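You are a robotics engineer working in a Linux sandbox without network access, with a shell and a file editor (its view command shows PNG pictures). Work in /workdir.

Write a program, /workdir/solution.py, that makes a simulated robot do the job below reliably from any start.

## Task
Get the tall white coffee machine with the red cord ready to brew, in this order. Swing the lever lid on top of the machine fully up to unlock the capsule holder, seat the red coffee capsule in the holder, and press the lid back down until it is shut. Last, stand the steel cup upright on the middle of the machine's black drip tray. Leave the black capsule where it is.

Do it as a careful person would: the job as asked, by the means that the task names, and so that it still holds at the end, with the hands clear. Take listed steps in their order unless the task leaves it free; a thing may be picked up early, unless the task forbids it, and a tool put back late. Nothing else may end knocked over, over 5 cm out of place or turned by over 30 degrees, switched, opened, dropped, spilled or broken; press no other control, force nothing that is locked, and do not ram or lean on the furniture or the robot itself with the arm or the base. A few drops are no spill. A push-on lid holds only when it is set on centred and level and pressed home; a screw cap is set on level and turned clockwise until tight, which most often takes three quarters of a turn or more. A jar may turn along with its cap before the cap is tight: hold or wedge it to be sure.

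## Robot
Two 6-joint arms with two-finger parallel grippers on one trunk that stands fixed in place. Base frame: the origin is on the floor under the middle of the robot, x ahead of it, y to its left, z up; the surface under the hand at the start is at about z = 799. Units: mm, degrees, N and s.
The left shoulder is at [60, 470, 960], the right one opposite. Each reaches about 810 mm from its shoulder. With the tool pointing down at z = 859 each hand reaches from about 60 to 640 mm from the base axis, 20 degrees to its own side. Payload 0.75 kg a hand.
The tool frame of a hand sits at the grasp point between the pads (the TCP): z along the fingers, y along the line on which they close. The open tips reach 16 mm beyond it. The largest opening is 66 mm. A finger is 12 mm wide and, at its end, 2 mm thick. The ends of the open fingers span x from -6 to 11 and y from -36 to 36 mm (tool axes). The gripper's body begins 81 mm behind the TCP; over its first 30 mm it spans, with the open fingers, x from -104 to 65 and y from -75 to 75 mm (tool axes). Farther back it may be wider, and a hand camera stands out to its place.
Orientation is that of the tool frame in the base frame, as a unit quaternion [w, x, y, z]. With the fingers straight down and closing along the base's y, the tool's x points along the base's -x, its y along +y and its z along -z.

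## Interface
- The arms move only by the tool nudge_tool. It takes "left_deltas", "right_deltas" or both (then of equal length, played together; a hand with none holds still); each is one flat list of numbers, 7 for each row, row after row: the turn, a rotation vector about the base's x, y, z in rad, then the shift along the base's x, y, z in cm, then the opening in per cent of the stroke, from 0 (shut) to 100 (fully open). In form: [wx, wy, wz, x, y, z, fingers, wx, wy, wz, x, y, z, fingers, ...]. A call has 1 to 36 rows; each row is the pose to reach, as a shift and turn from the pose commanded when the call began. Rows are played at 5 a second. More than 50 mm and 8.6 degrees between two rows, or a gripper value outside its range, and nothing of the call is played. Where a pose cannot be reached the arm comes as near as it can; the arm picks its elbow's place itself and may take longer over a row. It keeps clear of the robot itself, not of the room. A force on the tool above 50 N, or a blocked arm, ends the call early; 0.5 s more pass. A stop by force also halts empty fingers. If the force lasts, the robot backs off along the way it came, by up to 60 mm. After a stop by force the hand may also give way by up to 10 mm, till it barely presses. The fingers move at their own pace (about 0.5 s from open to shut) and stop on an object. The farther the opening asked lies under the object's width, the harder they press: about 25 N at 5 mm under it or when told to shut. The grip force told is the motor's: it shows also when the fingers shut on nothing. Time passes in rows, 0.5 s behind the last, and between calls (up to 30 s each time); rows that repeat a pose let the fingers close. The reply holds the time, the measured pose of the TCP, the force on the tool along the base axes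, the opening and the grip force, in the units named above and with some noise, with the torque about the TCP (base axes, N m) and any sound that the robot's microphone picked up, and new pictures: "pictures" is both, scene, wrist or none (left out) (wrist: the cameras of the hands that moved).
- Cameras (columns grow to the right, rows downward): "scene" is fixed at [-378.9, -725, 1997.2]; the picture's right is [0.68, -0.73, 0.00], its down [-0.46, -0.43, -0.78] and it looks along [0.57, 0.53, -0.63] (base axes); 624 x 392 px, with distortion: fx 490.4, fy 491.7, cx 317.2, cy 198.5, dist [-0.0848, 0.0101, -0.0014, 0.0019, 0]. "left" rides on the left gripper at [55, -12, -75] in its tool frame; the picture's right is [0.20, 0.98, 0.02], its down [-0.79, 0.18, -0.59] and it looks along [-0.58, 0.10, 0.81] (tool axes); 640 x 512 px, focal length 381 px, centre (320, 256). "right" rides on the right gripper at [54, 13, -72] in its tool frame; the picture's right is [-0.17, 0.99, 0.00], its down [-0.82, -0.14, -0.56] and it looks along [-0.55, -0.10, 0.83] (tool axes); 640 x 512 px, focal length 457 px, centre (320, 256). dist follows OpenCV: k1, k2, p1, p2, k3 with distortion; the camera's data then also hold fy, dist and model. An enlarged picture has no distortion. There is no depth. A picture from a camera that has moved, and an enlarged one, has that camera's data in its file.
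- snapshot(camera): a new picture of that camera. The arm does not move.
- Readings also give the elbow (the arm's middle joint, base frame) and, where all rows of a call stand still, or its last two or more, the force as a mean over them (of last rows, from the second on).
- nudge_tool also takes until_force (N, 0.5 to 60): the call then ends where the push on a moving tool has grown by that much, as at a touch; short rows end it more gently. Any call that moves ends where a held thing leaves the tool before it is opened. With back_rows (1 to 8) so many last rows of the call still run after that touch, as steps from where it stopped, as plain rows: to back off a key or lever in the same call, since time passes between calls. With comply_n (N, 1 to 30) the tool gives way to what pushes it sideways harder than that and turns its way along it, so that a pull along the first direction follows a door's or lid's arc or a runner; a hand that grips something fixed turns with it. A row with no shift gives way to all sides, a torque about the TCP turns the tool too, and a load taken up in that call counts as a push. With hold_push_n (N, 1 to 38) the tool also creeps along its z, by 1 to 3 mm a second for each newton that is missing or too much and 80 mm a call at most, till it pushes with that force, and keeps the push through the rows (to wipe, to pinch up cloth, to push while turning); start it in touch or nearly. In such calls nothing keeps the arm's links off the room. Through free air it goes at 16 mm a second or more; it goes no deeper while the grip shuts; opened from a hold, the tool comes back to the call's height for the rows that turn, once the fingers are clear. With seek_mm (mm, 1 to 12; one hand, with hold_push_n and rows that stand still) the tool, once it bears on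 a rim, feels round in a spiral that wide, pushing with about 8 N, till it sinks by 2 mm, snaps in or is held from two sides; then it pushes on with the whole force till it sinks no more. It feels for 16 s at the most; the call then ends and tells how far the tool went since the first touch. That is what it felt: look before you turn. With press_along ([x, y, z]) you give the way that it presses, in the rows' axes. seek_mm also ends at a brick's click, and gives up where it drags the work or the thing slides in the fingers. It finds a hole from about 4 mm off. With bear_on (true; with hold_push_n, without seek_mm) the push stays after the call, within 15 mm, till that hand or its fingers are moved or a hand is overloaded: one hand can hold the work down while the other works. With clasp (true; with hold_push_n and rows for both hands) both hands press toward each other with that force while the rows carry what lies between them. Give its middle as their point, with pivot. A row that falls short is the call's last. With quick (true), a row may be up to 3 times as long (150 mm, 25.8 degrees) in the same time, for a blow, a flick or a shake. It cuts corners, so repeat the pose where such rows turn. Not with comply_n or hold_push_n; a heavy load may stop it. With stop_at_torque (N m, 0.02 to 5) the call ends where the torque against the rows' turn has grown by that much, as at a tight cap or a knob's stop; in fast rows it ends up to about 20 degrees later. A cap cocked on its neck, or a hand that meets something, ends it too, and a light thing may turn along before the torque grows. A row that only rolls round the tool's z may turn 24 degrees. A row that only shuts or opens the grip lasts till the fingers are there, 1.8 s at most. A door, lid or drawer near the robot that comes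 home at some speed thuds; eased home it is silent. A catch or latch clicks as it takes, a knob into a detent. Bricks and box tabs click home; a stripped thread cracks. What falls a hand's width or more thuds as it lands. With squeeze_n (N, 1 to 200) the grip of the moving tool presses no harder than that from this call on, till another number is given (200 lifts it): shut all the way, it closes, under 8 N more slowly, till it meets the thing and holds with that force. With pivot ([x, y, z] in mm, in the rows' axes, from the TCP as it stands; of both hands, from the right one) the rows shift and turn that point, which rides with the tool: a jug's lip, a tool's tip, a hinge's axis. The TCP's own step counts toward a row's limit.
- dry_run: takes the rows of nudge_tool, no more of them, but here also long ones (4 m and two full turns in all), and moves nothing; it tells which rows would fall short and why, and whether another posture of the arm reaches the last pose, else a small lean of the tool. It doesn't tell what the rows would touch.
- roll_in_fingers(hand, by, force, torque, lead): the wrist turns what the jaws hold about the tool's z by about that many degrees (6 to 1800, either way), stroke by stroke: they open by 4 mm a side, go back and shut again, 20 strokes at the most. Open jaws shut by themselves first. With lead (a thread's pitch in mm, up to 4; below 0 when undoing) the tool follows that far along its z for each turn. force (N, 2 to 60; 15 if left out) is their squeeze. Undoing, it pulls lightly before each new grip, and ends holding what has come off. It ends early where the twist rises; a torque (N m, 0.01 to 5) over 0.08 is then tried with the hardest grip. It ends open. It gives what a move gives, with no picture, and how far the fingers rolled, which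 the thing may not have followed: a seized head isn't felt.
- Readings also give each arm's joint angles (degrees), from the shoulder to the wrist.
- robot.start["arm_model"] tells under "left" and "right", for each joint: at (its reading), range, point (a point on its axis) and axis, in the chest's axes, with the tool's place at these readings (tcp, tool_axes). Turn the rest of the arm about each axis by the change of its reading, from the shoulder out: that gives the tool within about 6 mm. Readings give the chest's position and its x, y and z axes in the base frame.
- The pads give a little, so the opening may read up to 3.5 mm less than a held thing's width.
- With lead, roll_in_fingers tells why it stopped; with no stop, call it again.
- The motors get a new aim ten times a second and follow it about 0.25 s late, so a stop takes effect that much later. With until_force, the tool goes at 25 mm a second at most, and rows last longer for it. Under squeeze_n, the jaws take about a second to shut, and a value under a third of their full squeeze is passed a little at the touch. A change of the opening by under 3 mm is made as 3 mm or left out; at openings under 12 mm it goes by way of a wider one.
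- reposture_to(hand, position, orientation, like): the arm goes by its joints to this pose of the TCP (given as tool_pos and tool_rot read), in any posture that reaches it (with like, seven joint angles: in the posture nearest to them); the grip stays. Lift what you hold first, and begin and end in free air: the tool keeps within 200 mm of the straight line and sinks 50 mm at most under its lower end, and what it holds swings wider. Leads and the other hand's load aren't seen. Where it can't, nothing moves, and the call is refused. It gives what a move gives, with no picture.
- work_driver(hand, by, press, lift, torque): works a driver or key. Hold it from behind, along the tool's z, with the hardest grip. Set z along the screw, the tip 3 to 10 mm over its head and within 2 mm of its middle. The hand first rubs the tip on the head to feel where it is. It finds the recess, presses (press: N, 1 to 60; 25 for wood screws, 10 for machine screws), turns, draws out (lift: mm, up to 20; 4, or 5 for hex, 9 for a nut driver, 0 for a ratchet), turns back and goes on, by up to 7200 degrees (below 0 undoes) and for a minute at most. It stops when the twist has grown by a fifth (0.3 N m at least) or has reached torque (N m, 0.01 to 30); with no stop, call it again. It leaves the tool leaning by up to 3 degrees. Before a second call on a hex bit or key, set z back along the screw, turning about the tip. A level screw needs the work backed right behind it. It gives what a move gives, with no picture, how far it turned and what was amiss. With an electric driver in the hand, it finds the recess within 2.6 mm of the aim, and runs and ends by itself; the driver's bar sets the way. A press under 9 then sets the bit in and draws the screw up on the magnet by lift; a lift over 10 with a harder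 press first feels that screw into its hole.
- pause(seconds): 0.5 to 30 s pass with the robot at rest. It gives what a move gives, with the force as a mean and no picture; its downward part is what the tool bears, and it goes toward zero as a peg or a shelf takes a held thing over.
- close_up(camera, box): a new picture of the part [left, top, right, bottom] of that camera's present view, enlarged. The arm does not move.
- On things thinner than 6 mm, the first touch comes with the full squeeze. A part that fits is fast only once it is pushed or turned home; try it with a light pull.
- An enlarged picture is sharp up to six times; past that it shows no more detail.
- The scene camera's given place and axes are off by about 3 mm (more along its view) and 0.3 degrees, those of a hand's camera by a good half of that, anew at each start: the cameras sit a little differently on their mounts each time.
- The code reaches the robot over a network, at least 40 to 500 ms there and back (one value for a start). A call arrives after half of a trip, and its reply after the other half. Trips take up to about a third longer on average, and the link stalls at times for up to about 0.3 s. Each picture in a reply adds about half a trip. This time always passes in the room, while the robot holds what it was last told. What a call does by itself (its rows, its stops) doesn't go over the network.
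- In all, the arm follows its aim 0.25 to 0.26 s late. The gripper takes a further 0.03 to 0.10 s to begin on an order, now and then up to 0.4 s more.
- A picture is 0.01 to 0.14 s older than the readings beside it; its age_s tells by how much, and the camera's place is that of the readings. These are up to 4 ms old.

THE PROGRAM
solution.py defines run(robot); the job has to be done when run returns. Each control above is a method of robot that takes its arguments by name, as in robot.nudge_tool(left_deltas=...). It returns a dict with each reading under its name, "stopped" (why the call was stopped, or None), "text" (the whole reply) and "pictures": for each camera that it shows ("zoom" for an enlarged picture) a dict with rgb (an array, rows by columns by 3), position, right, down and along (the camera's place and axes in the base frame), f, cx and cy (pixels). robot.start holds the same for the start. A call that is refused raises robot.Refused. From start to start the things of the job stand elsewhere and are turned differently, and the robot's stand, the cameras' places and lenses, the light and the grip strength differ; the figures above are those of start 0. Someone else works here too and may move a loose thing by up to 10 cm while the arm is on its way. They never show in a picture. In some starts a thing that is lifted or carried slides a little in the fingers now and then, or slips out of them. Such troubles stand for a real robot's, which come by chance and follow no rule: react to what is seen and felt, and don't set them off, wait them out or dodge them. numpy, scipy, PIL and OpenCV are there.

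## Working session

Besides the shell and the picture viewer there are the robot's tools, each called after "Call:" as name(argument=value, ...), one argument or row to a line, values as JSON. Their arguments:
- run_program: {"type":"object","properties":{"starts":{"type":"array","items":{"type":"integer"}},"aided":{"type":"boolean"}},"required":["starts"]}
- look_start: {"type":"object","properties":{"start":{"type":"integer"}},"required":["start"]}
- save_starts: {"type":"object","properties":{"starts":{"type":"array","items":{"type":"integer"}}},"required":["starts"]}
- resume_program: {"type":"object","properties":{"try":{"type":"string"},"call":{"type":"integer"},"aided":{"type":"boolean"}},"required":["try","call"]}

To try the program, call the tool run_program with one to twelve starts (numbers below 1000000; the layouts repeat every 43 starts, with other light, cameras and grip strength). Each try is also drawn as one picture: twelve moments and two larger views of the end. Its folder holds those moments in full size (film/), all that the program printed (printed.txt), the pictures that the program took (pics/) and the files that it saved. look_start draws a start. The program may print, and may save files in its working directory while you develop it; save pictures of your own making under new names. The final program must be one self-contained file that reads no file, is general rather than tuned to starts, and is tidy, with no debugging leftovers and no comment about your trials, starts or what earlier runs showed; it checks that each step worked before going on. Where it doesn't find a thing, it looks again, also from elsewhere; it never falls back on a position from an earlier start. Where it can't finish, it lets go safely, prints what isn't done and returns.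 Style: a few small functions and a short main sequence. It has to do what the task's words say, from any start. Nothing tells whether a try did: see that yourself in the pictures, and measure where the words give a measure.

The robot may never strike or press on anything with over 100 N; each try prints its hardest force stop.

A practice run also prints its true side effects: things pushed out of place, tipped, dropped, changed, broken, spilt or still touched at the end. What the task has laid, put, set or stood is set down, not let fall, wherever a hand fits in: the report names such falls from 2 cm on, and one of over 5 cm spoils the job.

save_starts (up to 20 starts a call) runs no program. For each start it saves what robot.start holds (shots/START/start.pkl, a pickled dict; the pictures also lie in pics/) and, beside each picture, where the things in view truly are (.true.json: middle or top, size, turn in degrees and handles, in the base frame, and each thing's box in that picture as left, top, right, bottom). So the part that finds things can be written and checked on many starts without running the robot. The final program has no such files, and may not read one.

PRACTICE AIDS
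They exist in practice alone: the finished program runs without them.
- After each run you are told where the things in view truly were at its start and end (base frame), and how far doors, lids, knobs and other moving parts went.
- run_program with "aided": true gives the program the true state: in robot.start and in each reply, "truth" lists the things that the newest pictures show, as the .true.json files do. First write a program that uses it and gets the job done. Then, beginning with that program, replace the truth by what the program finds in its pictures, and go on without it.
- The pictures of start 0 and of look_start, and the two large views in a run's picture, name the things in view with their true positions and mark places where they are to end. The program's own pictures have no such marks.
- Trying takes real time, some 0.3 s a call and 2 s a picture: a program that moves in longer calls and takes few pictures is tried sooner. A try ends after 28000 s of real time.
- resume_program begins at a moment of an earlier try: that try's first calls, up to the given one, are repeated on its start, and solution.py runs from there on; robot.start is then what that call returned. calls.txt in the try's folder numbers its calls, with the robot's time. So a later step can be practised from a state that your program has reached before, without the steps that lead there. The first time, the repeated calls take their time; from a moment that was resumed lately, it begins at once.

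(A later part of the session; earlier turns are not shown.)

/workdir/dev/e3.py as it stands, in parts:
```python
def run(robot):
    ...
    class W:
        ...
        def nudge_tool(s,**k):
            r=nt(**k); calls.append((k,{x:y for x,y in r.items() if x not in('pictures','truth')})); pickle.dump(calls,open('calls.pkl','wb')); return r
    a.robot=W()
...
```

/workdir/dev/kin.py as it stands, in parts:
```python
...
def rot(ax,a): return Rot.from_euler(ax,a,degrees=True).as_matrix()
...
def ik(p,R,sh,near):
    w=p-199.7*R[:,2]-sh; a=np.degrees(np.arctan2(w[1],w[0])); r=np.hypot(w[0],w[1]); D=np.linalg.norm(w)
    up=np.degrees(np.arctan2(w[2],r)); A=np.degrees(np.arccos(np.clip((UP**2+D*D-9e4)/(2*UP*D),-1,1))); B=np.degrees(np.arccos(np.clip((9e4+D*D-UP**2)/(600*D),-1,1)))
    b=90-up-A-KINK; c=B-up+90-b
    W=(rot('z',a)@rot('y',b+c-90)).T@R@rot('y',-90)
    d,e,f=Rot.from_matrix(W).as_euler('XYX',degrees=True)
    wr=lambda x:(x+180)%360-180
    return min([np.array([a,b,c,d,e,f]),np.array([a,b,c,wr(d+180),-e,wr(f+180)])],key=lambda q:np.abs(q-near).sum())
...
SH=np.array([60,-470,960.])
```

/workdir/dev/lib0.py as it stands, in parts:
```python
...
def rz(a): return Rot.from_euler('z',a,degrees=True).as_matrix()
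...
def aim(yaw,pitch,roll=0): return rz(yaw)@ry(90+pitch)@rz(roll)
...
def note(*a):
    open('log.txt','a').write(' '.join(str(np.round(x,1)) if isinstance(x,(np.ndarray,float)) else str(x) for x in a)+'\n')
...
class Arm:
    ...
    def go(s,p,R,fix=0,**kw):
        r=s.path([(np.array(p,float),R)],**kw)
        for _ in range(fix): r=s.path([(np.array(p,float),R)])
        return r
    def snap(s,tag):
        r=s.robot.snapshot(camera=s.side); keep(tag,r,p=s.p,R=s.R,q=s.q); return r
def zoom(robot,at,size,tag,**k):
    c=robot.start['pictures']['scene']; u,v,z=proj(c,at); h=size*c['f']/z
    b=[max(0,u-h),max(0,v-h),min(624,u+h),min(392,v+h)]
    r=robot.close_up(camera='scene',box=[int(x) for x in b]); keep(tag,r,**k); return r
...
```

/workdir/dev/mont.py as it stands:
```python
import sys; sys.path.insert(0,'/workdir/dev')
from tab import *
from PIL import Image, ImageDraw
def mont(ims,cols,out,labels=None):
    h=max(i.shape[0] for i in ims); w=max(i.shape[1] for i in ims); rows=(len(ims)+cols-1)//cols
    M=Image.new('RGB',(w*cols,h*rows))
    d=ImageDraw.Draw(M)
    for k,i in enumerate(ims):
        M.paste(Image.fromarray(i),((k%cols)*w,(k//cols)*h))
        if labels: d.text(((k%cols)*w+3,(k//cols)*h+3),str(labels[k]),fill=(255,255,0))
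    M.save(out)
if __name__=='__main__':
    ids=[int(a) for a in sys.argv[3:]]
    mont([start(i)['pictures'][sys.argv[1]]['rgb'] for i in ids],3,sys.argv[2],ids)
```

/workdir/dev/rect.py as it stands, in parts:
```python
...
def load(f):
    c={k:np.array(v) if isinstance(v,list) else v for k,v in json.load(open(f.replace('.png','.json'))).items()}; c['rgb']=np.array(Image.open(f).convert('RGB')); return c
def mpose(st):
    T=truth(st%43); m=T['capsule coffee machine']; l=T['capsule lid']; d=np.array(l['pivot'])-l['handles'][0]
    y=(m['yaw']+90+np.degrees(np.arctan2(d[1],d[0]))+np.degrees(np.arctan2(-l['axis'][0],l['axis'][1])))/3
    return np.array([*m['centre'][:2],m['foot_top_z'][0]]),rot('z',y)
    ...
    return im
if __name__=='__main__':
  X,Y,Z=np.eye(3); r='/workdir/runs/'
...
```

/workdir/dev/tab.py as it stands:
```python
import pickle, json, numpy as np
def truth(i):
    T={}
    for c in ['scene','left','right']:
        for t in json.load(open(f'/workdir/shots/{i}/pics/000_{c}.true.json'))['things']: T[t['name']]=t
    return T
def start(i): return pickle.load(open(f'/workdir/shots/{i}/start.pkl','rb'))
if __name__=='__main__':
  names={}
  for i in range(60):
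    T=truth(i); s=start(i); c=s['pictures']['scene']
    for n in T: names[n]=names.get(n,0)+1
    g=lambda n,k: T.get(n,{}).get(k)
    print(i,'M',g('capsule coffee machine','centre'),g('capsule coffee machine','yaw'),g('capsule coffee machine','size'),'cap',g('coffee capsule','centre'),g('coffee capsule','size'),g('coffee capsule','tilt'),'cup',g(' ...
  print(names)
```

View /workdir/dev/m1.png

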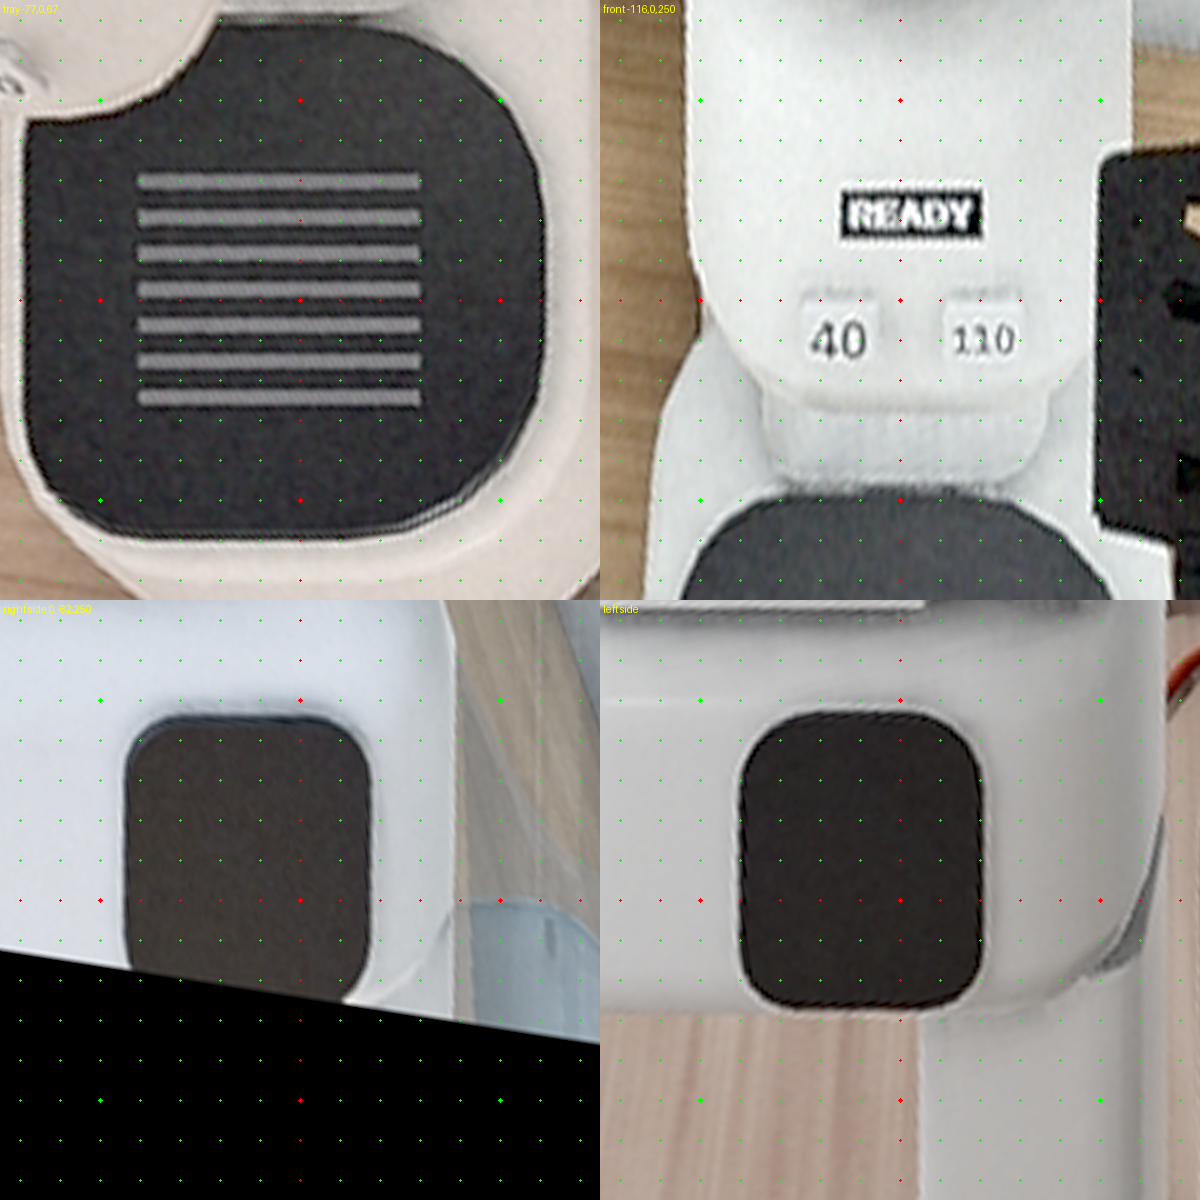

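```bash
cd /workdir/dev && cat > vis0.py <<'E'
import numpy as np, cv2
from scipy.spatial.transform import Rotation as Rot
from scipy.optimize import least_squares
from scipy.ndimage import map_coordinates
def frame(R=np.eye(3),p=(0,0,0)):
    T=np.eye(4); T[:3,:3]=R; T[:3,3]=p; return T
def apply(T,P): return np.asarray(P)@T[:3,:3].T+T[:3,3]
def nudge(x,pivot):
    R=Rot.from_rotvec(x[3:],degrees=True).as_matrix(); return frame(R,pivot+x[:3]-R@pivot)
class View:
    def __init__(s,c):
        s.rgb=np.asarray(c['rgb']); s.eye=np.array(c['position'],float); s.axes=np.array([c['right'],c['down'],c['along']])
        s.f=np.array([c['f'],c.get('fy',c['f'])]); s.c=np.array([c['cx'],c['cy']])-.5; s.dist=np.array(c.get('dist',np.zeros(5)),float)
        s.grey=cv2.GaussianBlur(s.rgb.astype('f4')@np.array([0,.4,.6],'f4'),(0,0),.8)
    def px(s,P):
        d=(np.asarray(P)-s.eye)@s.axes.T; x,y=d[...,0]/d[...,2],d[...,1]/d[...,2]; k1,k2,p1,p2,k3=s.dist; r=x*x+y*y; g=1+r*(k1+r*(k2+r*k3))
        return np.stack([x*g+2*p1*x*y+p2*(r+2*x*x),y*g+p1*(r+2*y*y)+2*p2*x*y],-1)*s.f+s.c
def at(im,uv): return map_coordinates(im,[uv[...,1],uv[...,0]],order=1,cval=np.nan)
def slab(c,h,r=0,axis=2,n=4):
    i,j=[k for k in range(3) if k!=axis]; P=[]
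    for q in range(4):
        for a in np.radians(90*q+np.linspace(0,90,n+1)):
            for s in(-1,1):
                p=np.zeros(3); p[axis]=s*h[axis]; p[i]=(h[i]-r)*(1 if q in(0,3) else -1)+r*np.cos(a); p[j]=(h[j]-r)*(1 if q<2 else -1)+r*np.sin(a); P.append(p)
    return np.array(P)+c
def outline(view,T,V,step=5):
    uv=view.px(apply(T,V)); h=cv2.convexHull(uv.astype('f4'),returnPoints=False)[:,0]; g=np.roll(h,-1)
    e=uv[g]-uv[h]; L=np.linalg.norm(e,axis=1)+1e-9; S=np.r_[0,np.cumsum(L)]; s=np.arange(step/2,min(S[-1],4000),step); k=np.searchsorted(S,s)-1; t=(s-S[k])/L[k]
    n=np.c_[e[:,1],-e[:,0]]/L[:,None]
    return h[k],g[k],t[:,None],n[k]
def inside(view,T,V,uv,m=3):
    h=cv2.convexHull(view.px(apply(T,V)).astype('f4'))
    return np.array([cv2.pointPolygonTest(h,(float(a),float(b)),True)>-m for a,b in uv],bool)
def edge(im,uv,n,reach,thr=6):
    s=np.arange(-reach-1,reach+1.1,.5); pr=at(im,uv[:,None]+s[:,None]*n[:,None]); g=np.nan_to_num(pr[:,4:]-pr[:,:-4])/2; s=s[2:-2]
    k=np.argmax(g*np.exp(-.5*(s/reach)**2),1); i=np.arange(len(k))
    for _ in range(3): k=np.clip(k,1,len(s)-2); k=k+np.argmax([g[i,k-1],g[i,k],g[i,k+1]],0)-1
    ok=(k>0)&(k<len(s)-1); k=np.clip(k,1,len(s)-2); a,b,c=g[i,k-1],g[i,k],g[i,k+1]
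    d=s[k]+.25*(a-c)/np.minimum(a-2*b+c,-1e-6)
    return uv+d[:,None]*n,ok&(b>thr)
E
cat > ba.py <<'E'
from vis0 import *
from rect import load,mpose,mont
from kin import *
import pickle,glob
D=dict(tu=63,tv=65,tr=40,tt=2.,su=-77,sv=35,sp=9,sw=2,ru=-115.5,rz=272,rv=18,rh=6,pu=-11,pz=260,pv=62,ph=30,pk=35,pr=18,bu=-117,bl=15,bv=20,bh=4,bz=346,
 hv=30,hz=321,gu=25,gl=9,gv=32,gz=325,nu=-77,nz=195,nr=8,iv=22)
X,Y,Z=np.eye(3)
HEAD=np.r_[slab((-35,0,260),(80,60,30),38),slab((-35,0,260),(68,48,45),26)]
def parts(d,opened):
    P=[('tray',slab((-77,0,67-d['tt']/2),(d['tu'],d['tv'],d['tt']/2),d['tr']),1,Z)]
    P+=[('stripe',slab((-77+k*d['sp'],0,67.2),(d['sw'],d['sv'],0),n=1),-1,Z) for k in range(-3,4)]
    P+=[('ready',slab((d['ru'],0,d['rz']),(0,d['rv'],d['rh']),n=1),1,-X)]
    P+=[('panel',slab((d['pu'],s*(d['pv']-1),d['pz']),(d['ph'],1,d['pk']),d['pr'],1),1,s*Y) for s in(-1,1)]
    P+=[('nozzle',slab((d['nu'],0,d['nz']+12),(d['nr'],d['nr'],12),d['nr']),1,None)]
    if opened:
        P+=[('holder',slab((-50,0,(305+d['hz'])/2),(d['hv'],d['hv'],(d['hz']-305)/2),1.5,n=1),1,None),('hinge',slab((d['gu'],0,(305+d['gz'])/2),(d['gl'],d['gv'],(d['gz']-305)/2),1.5,n=1),1,None)]
    else: P+=[('tab',slab((d['bu'],0,346),(d['bl'],d['bv'],d['bh']),2,1,n=2),1,None)]
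    return P
def samples(v,T,P,hand):
    out=[]; eye=apply(np.linalg.inv(T),v.eye)
    for k,(name,V,pol,face) in enumerate(P):
        to=eye-V.mean(0)
        if face is not None and to@face<.25*np.linalg.norm(to): continue
        if ((apply(T,V)-v.eye)@v.axes[2]).min()<20: continue
        a,b,t,n=outline(v,T,V,12 if name=='stripe' else 4); uv=v.px(apply(T,V[a]*(1-t)+V[b]*t)); ok=np.isfinite(at(v.grey,uv))
        if V[:,2].mean()<215: ok&=~inside(v,T,HEAD,uv)
        out.append((k,a[ok],b[ok],t[ok],n[ok]*pol))
    return out
def pts(P,S): return np.concatenate([P[k][1][a]*(1-t)+P[k][1][b]*t for k,a,b,t,n in S]),np.concatenate([s[4] for s in S])
def coarse(v,T,P,R):
    S=[s for s in samples(v,T,P,1) if P[s[0]][0]!='stripe']; Xs,n=pts(P,S); uv=v.px(apply(T,Xs)); g=np.log(cv2.GaussianBlur(v.grey,(0,0),2)+25); best=(-9,)
    sh=np.stack(np.meshgrid(*[np.arange(-R,R+1,3)]*2),-1).reshape(-1,1,2); c=uv.mean(0)
    for roll in(-4,0,4):
      for sc in(.95,1,1.05):
        w=(uv-c)@rot('z',roll)[:2,:2].T*sc+c
        s=np.clip(np.nan_to_num(at(g,w+sh+4*n)-at(g,w+sh-4*n)),-1,.6).mean(1)
        if s.max()>best[0]: best=(s.max(),w+sh[s.argmax()])
    piv=v.eye
    f=least_squares(lambda x:np.r_[(v.px(apply(nudge(x,piv)@T,Xs))-best[1]).ravel()/30,x/[8,8,8,4,4,4]],np.zeros(6))
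    return nudge(f.x,piv)@T
def refine(v,T,P,reaches):
    for r in reaches:
        S=[s for s in samples(v,T,P,1) if r<4 or P[s[0]][0]!='stripe']; Xs,n=pts(P,S); q,ok=edge(v.grey,v.px(apply(T,Xs)),n,r); piv=apply(T,Xs.mean(0))
        f=least_squares(lambda x:np.r_[((v.px(apply(nudge(x,piv)@T,Xs[ok]))-q[ok])*n[ok]).sum(1),x/[10,10,10,3,3,3]],np.zeros(6),loss='cauchy',f_scale=r/4)
        T=nudge(f.x,piv)@T
    return T,S,q,ok,f.fun[:-6]
if __name__=='__main__':
    O=[]
    for run,st in[('007',29),('008',3),('008',46),('008',21)]:
        o,R=mpose(st)
        for e in pickle.load(open(f'/workdir/runs/{run}_start{st}/log.pkl','rb')):
            if e['tag'].startswith('look') or e['tag'] in('open1','open2','open3','open4','machine','holder2'):
                c=list(e['r']['pictures'].values())[0]; O.append(dict(v=View(c),T0=frame(R,o),op=e['tag'][0] in 'oh',e=e,st=st))
    for st in(0,1,44):
        o,R=mpose(st); O.append(dict(v=View(load(f'/workdir/runs/005_start{st}/pics/001_zoom.png')),T0=frame(R,o),op=False,e={'tag':'z'},st=st))
    for o in O:
        P=parts(D,o['op']); o['T']=coarse(o['v'],o['T0'],P,66 if 'p' in o['e'] else 18); o['T']=refine(o['v'],o['T'],P,[12,8,5])[0]
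    K=list(D); D0=dict(D)
    for it in range(5):
        H=np.eye(len(K))/9; g=np.array([D[k]-D0[k] for k in K])/9
        PP={op:[parts(D,op)]+[parts({**D,k:D[k]+.01},op) for k in K] for op in(0,1)}
        for o in O:
            v=o['v']; Ps=PP[o['op']]; T,S,q,ok,r=refine(v,o['T'],Ps[0],[6,3.5] if it<3 else [3]); o['T']=T; o['res']=(ok.sum(),len(ok),np.median(abs(r)))
            if it<3: S=samples(v,T,Ps[0],1); Xs,n=pts(Ps[0],S); q,ok=edge(v.grey,v.px(apply(T,Xs)),n,7)
            Xs,n=pts(Ps[0],S); F=lambda T,X:((v.px(apply(T,X[ok]))-q[ok])*n[ok]).sum(1); r=F(T,Xs); piv=apply(T,Xs.mean(0))
            A=np.array([(F(T,pts(p,S)[0])-r)/.01 for p in Ps[1:]]).T; B=np.array([(F(nudge(x*.01,piv)@T,Xs)-r)/.01 for x in np.eye(6)]).T
            w=1/(1+(r/(2 if it<3 else .7))**2); Wm=np.diag(w)-(w[:,None]*B)@np.linalg.solve(B.T@(w[:,None]*B)+1e-3*np.eye(6),(w[:,None]*B).T)
            H+=A.T@Wm@A; g+=A.T@Wm@r
        dx=-np.linalg.solve(H,g); D={k:D[k]+x for k,x in zip(K,dx)}
    print({k:round(float(x),1) for k,x in D.items()})
    ims=[];res=[]
    for o in O:
        E=o['T0']@np.linalg.inv(o['T']); e=o['e']
        if 'p' in e:
            res.append(dict(st=o['st'],p=e['p'],R=e['R'],q=e['q'],E=E,res=o['res']))
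            if 'b' not in e['tag'] and len(res)%2: print(o['st'],e['tag'],o['res'][:2],round(o['res'][2],2),'dp',(apply(E,e['p'])-e['p']).round(1),'tool rot',(Rot.from_matrix(E[:3,:3]).as_rotvec(degrees=True)@e['R']).round(1),e['q'].round())
        im=o['v'].rgb.copy(); P=parts(D,o['op'])
        for u in o['v'].px(apply(o['T'],pts(P,samples(o['v'],o['T'],P,1))[0])): cv2.circle(im,(int(u[0]+.5),int(u[1]+.5)),1,(0,255,0),-1)
        cv2.polylines(im,[cv2.convexHull(o['v'].px(apply(o['T'],HEAD)).round().astype('i4'))],True,(255,0,0))
        ims.append(im)
    pickle.dump((D,res,[(o['st'],o['e']['tag'],o['T']) for o in O]),open('ba.pkl','wb'))
    mont([ims[i] for i in(2,5,15,40,-1,-3)],3,'m1.png')
E
time python3 ba.py | sed 's/np.int64//'
```

```text
{'tu': 63.8, 'tv': 64.7, 'tr': 41.0, 'tt': -1.2, 'su': -77.0, 'sv': 34.0, 'sp': 8.9, 'sw': 1.9, 'ru': -118.4, 'rz': 271.3, 'rv': 17.6, 'rh': 6.2, 'pu': -12.4, 'pz': 253.9, 'pv': 59.5, 'ph': 30.3, 'pk': 36.6, 'pr': 16.6, 'bu': -117.1, 'bl': 17.1, 'bv': 17.4, 'bh': 2.9, 'bz': 346.0, 'hv': 29.8, 'hz': 317.3, 'gu': 26.6, 'gl': 10.3, 'gv': 29.1, 'gz': 322.9, 'nu': -80.7, 'nz': 194.3, 'nr': 7.5, 'iv': 22.0}
29 look0 ((201), 237) 0.26 dp [3.9 1.2 2.1] tool rot [-0.2 -0.8 -1.5] [  8.  -8.   0.  78.   0. 110.  -0.]
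29 look2 ((251), 285) 0.27 dp [-2.4  0.7  6.7] tool rot [-0.3 -0.7 -1.1] [ 13.  -7.   0. 111.  -0.  56.   0.]
29 look4 ((98), 110) 0.56 dp [-14.8  -0.6 -15.3] tool rot [  1.5 -14.5  -2.6] [ 12. -25.   0. 118.   0.  25.  -0.]
29 open2 ((225), 295) 0.19 dp [1.8 0.2 3.8] tool rot [-0.5 -0.  -1.7] [ 12.  28.   0.  17.   0. 125.   0.]
29 open4 ((241), 241) 0.19 dp [-0.  -0.3  2. ] tool rot [-0.4 -0.9 -1.4] [10. 16.  0. 54.  0. 79.  0.]
3 look2 ((239), 279) 0.29 dp [-1.1 -2.1  1.8] tool rot [ 1.7  3.1 -1. ] [-18. -23.   0. 115.  30.  65. -64.]
3 look5 ((243), 260) 0.28 dp [2.9 1.6 9.2] tool rot [ 1.1 -2.1 -0.9] [ 25. -21.   0. 110. -18.  63.  46.]
3 look8 ((276), 314) 0.3 dp [ 0.  -2.   3.2] tool rot [ 3.5  0.4 -0.3] [  2.   2.   0.  86.   5.  80. -19.]
3 look11 ((233), 271) 0.36 dp [ 5.6 -1.9  3.1] tool rot [ 2.8 -1.6  0.8] [20. -6.  0. 77. -5. 98. 20.]
46 look0 ((237), 257) 0.39 dp [-0.2 -1.9  4. ] tool rot [ 3.   2.6 -0.6] [-12. -20.   0. 107.  16.  74. -46.]
46 look1 ((239), 280) 0.4 dp [ 5.5 -1.   2.2] tool rot [ 2.6 -2.   0.7] [21. -3.  0. 76. -7. 95. 29.]
46 look3 ((230), 280) 0.46 dp [ -3.9 -12.1   2.3] tool rot [ 2.4 -0.8 -0.6] [ -1. -10.   0.  90.   6.  84. -21.]
46 look4 ((220), 264) 0.35 dp [2.9 0.8 0.1] tool rot [ 4.1 -0.   1.4] [  4.   3.   0.  60.   2. 109. -12.]
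46 look6 ((306), 333) 0.31 dp [-2.9  3.4  8.6] tool rot [ 1.3 -1.8 -2.1] [ 16. -23.   0. 126. -11.  39.  26.]
46 look7 ((232), 284) 0.39 dp [ -1.8 -13.1  -0.1] tool rot [ 2.1  0.1 -1. ] [ -7. -12.   0.  94.  14.  78. -26.]
46 look9 ((273), 305) 0.23 dp [ 0.5 -1.1  4.8] tool rot [ 2.9 -1.6 -0.5] [14. -0.  0. 91. -4. 76. 15.]
46 look10 ((253), 281) 0.35 dp [5.7 1.9 9.5] tool rot [ 1.9 -0.9 -0.8] [ 22. -26.   0. 116. -14.  59.  20.]
46 look12 ((267), 326) 0.45 dp [4.3 0.1 4.7] tool rot [ 3.1 -1.8 -0. ] [14. -4.  0. 85. -3. 87. 27.]
46 look13 ((297), 322) 0.37 dp [-2.2  2.1  8.4] tool rot [ 1.5 -1.  -2.2] [ 11. -25.   0. 127.  -2.  40.  13.]
21 look2 ((280), 315) 0.3 dp [12.3  4.9  5.2] tool rot [-0.8  1.7  2.6] [-80. -38.   0. 125.  33.  76. -74.]
21 look5 ((283), 315) 0.33 dp [ 1.5 -1.2 -1.3] tool rot [2.6 1.5 3.1] [-16. -38.   0. 122. -19.  71.  51.]
21 look8 ((309), 350) 0.44 dp [3.2 3.8 1.5] tool rot [-0.1  2.   3.2] [-48. -14.   0. 104.   6.  80. -21.]
21 look11 ((232), 291) 0.34 dp [ 1.8 -1.3 -1.5] tool rot [0.8 2.2 2.9] [-24. -23.   0.  92.  -6. 100.  24.]
real	0m31.111s
user	0m38.322s
sys	0m1.143s
```

View /workdir/dev/m1.png

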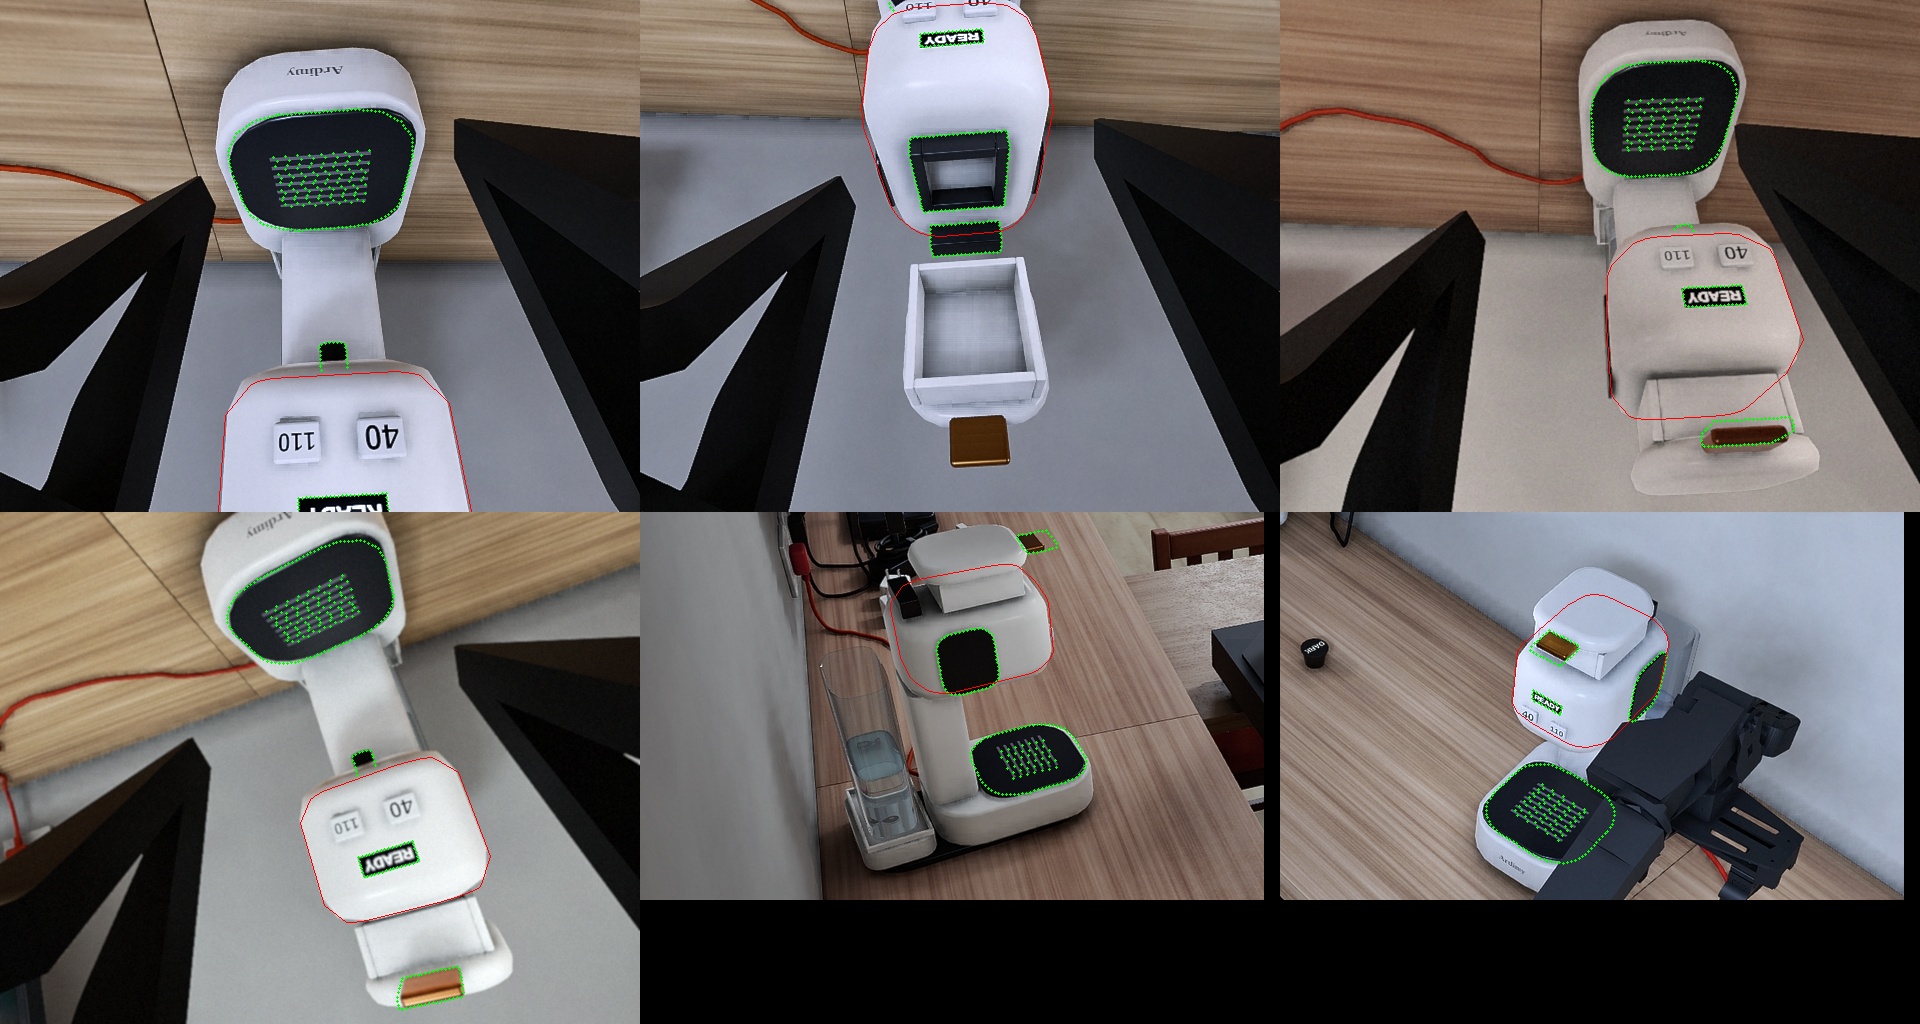

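```bash
cd /workdir/dev && sed -i 's/bu=-117,bl=15,bv=20,bh=4/bu=-111,bl=12,bv=17,bh=3/; s/hz=321,gu=25,gl=9,gv=32,gz=325/hz=319,gu=25,gl=9,gv=30,gz=325/; s/pz=260,pv=62/pz=257,pv=61/; s/slab((-35,0,260),(80,60,30),38),slab((-35,0,260),(68,48,45),26)/slab((-32,0,257),(83,60,32),40),slab((-32,0,257),(71,48,48),28)/; s/and len(res)%2/and len(res)%4==0/' ba.py && sed -i 's/range(5):/range(8):/' ba.py && python3 ba.py | sed 's/np.int64//' && cat > pe.py <<'E'
from kin import *
import pickle
from scipy.optimize import least_squares
D,res,_=pickle.load(open('ba.pkl','rb'))
for st in (29,3,46,21):
    out=[]
    for r in res:
        if r['st']!=st: continue
        q=ik(r['p'],r['R'],SH,r['q'][[0,1,3,4,5,6]]); E=r['E']
        qt=ik(E[:3,:3]@r['p']+E[:3,3],E[:3,:3]@r['R'],SH,q)
        out.append(np.r_[qt-q,(E[:3,:3]@r['p']+E[:3,3]-r['p']),Rot.from_matrix(E[:3,:3]).as_rotvec(degrees=True),(E[:3,:3]@r['p']+E[:3,3]-r['p'])@r['R']])
    print(st,'med',np.median(out,0).round(1),'\n   sd',np.std(out,0).round(1))
E
python3 pe.py
```

```text
{'tu': 63.1, 'tv': 64.6, 'tr': 40.2, 'tt': -1.1, 'su': -77.0, 'sv': 34.3, 'sp': 8.9, 'sw': 1.9, 'ru': -116.6, 'rz': 271.8, 'rv': 17.5, 'rh': 6.2, 'pu': -14.3, 'pz': 256.9, 'pv': 61.1, 'ph': 30.0, 'pk': 36.6, 'pr': 16.3, 'bu': -109.8, 'bl': 13.6, 'bv': 17.1, 'bh': 2.2, 'bz': 346.0, 'hv': 29.2, 'hz': 317.5, 'gu': 27.8, 'gl': 11.1, 'gv': 28.9, 'gz': 322.0, 'nu': -78.6, 'nz': 193.9, 'nr': 7.4, 'iv': 22.0}
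29 look3 ((122), 122) 0.54 dp [6.4 1.3 5.1] tool rot [-0.1 -0.2 -1.9] [ 13. -15.   0.  82.   0.  83.   0.]
29 open3 ((186), 186) 0.11 dp [ 1.8 -0.2 -0.6] tool rot [-0.5 -1.1 -1.7] [ 10.  30.   0.  22.   0. 112.  -0.]
3 look1 ((259), 285) 0.3 dp [ 5.4 -1.8  6.1] tool rot [ 2.3 -1.7  0.5] [21. -3.  0. 76. -7. 95. 29.]
3 look4 ((250), 272) 0.33 dp [ 6.2 -1.6  2.3] tool rot [3.2 0.4 1.2] [  4.   3.   0.  61.   2. 109. -12.]
3 look7 ((256), 291) 0.28 dp [  3.9 -12.3   2.5] tool rot [ 1.7  1.  -0.8] [ -6. -13.   0.  95.  14.  78. -25.]
3 look10 ((247), 255) 0.24 dp [ 4.2  0.3 11.7] tool rot [ 1.6 -1.  -1.2] [ 22. -26.   0. 116. -14.  59.  20.]
3 look13 ((301), 310) 0.27 dp [-2.8  0.6  8.2] tool rot [ 1.2 -1.1 -2.1] [ 11. -25.   0. 126.  -2.  40.  13.]
46 look2 ((233), 259) 0.47 dp [2.3 2.3 3.4] tool rot [ 1.8  4.1 -0.7] [-19. -22.   0. 115.  30.  65. -64.]
46 look5 ((270), 278) 0.32 dp [ 4.5  1.7 11.6] tool rot [ 1.3 -1.6 -1. ] [ 24. -21.   0. 110. -17.  62.  45.]
46 look8 ((256), 285) 0.26 dp [ 0.4 -2.   4.7] tool rot [ 3.5  0.7 -0.1] [  2.   2.   0.  86.   5.  80. -19.]
46 look11 ((240), 249) 0.47 dp [ 6.9 -1.1  4.7] tool rot [ 3.  -1.5  0.7] [19. -6.  0. 76. -5. 98. 20.]
21 look0 ((253), 263) 0.26 dp [9.7 5.1 5.4] tool rot [-0.5  2.1  2.9] [-71. -35.   0. 118.  18.  82. -56.]
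21 look3 ((293), 315) 0.31 dp [6.1 4.6 2.8] tool rot [0.  2.2 3.1] [-54. -25.   0. 104.   8.  87. -25.]
21 look6 ((301), 311) 0.34 dp [-0.3  1.3  0.1] tool rot [1.7 1.8 3. ] [-28. -43.   0. 138. -13.  48.  29.]
21 look9 ((305), 338) 0.38 dp [ 2.1 -0.1  1.3] tool rot [1.  2.7 2.9] [-33. -16.   0. 108.  -4.  75.  16.]
21 look12 ((281), 326) 0.26 dp [1.9 2.2 1.3] tool rot [1.5 2.  3. ] [-32. -22.   0. 102.  -3.  87.  28.]
29 med [-0.2 -0.1  0.3  0.4 -1.  -1.7  1.8  0.5  2.   0.  -0.8  1.5 -3.3 -0.2 -0.7] 
   sd [0.4 1.  2.1 1.8 2.1 2.1 2.2 1.1 3.2 0.3 1.1 0.2 2.1 1.  3.4]
3 med [ 1.4  0.6 -1.9 -3.2  0.9  1.3  3.1 -1.8  6.  -2.5 -0.9 -0.4 -3.6 -1.6 -4.9] 
   sd [1.  0.8 0.7 1.  0.2 1.5 2.7 4.6 2.7 0.6 1.  0.8 2.5 5.  2.1]
46 med [ 2.   0.3 -1.4 -4.   0.8  2.1  2.3 -0.6  5.4 -3.  -0.8 -0.7 -4.3 -0.  -4.9] 
   sd [0.9 0.7 0.7 1.  0.6 1.5 2.8 3.8 3.  0.7 1.  0.7 3.4 3.9 2.5]
21 med [ 1.7  1.8 -2.5 -1.   2.6  5.   3.5  1.7  1.3  1.9  1.7 -3.  -3.8  2.8 -0.8] 
   sd [2.1 0.6 0.5 1.3 0.9 2.2 4.  2.8 2.2 0.3 0.4 0.4 4.3 2.8 1.4]
```

```bash
cd /workdir && cat > dev/e4.py <<'E'
def run(robot):
    a=Arm(robot,'right'); c=robot.start['pictures']['scene']
    p=np.array([430,-620,1250.]); d=c['position']-p; d/=np.linalg.norm(d)
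    z=np.cross(d,[0,0,1]); z/=np.linalg.norm(z); z*=np.sign(z[0])
    R=np.c_[-d,np.cross(z,-d),z]
    p=p+40*z
    for k,(roll,g) in enumerate([(0,100),(0,0),(-90,0),(-90,100)]):
        a.go(p,R@rz(roll),fix=2,grip=g,hold=3)
        zoom(robot,a.p-30*a.R[:,2],50,f'grip{k}',p=a.p,R=a.R,q=a.q)
        zoom(robot,a.p-70*a.R[:,2],125,f'gripw{k}',p=a.p,R=a.R,q=a.q)
    for g in (100,75,50,25,0):
        a.go(p,aim(0,0),grip=g,hold=4); a.snap(f'g{g}'); note(a.gap)
E
cat dev/lib0.py dev/e4.py > solution.py
```

```text
(no output)
```

Call:
run_program(
  starts=[29],
)

```text
start 29: the program ran to its end; ended at 30 s after 30 calls; force stops 0; side effects: none; picture: runs/009_start29/film.png
truly, at the start (base frame, mm): capsule lid middle [610.0, -377.0, 1153.0], turned to -0.0 degrees (shut 0.0, open 100.0); coffee capsule middle [443.0, 254.0, 822.0], turned 157.0 degrees; capsule holder top [605.0, -377.0, 1114.0], turned -87.0 degrees; steel cup middle [502.0, 355.0, 846.0], turned 42.0 degrees; coffee machine drip tray top [578.0, -379.0, 876.0], turned -87.0 degrees; long coffee key middle [539.0, -399.0, 1052.0], slid to -0.0 (shut 0.0, open 2.0); espresso key middle [537.0, -363.0, 1052.0], slid to -0.0 (shut 0.0, open 2.0); capsule coffee machine middle [655.0, -375.0, 971.0], turned -87.0 degrees; long spoon middle [443.0, 741.0, 811.0], turned 175.0 degrees
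truly, at the end (base frame, mm): capsule lid middle [610.0, -377.0, 1153.0], turned to -0.0 degrees (shut 0.0, open 100.0); coffee capsule middle [443.0, 254.0, 822.0], turned 157.0 degrees; steel cup middle [502.0, 355.0, 846.0], turned 42.0 degrees; coffee machine drip tray top [578.0, -379.0, 876.0], turned -87.0 degrees; long coffee key middle [539.0, -399.0, 1052.0], slid to -0.0 (shut 0.0, open 2.0); espresso key middle [537.0, -363.0, 1052.0], slid to -0.0 (shut 0.0, open 2.0); capsule coffee machine middle [655.0, -375.0, 971.0], turned -87.0 degrees; long spoon middle [443.0, 741.0, 811.0], turned 175.0 degrees
truly, parts that move: capsule lid turns from 0 (shut) to 100 (open) degrees: -0 at the start, -0 to -0 on the way, -0 at the end; long coffee key slides from 0 (shut) to 2 (open) mm: -0 at the start, -0 to -0 on the way, -0 at the end; espresso key slides from 0 (shut) to 2 (open) mm: -0 at the start, -0 to -0 on the way, -0 at the end
```

```bash
cd /workdir/dev && cat > g.py <<'E'
from vis0 import *
from mont import mont
import pickle,glob
L=pickle.load(open(sorted(glob.glob('/workdir/runs/*_start29'))[-1]+'/log.pkl','rb')); L={e['tag']:e for e in L}
ims=[]
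for tag,ax,s,z0,h in[('grip0',1,6,-110,55),('grip1',1,6,-110,55),('grip2',0,6,-110,55),('gripw2',0,3,-230,110)]:
    e=L[tag]; v=View(e['r']['pictures']['zoom']); zs=z0+np.arange(840)/s; ys=-h+np.arange(2*h*s)/s
    uv=v.px(e['p']+zs[None,:,None]*e['R'][:,2]+ys[:,None,None]*e['R'][:,ax]).astype('f4')
    im=(255*(cv2.remap(v.rgb,uv[...,0],uv[...,1],cv2.INTER_CUBIC)/255)**.5).astype('u1')
    for a in range(z0,60,10):
        for b in range(-(h//10)*10,h,10): cv2.circle(im,((a-z0)*s,(b+h)*s),3 if a%50==0 and b%50==0 else 1,(255,0,0) if a==0 or b==0 else (0,255,0),-1)
    ims.append(im)
mont(ims,2,'m1.png',['z right, y down','z right, y down','z right, x down','z right, x down'])
E
python3 g.py
```

```text
(no output)
```

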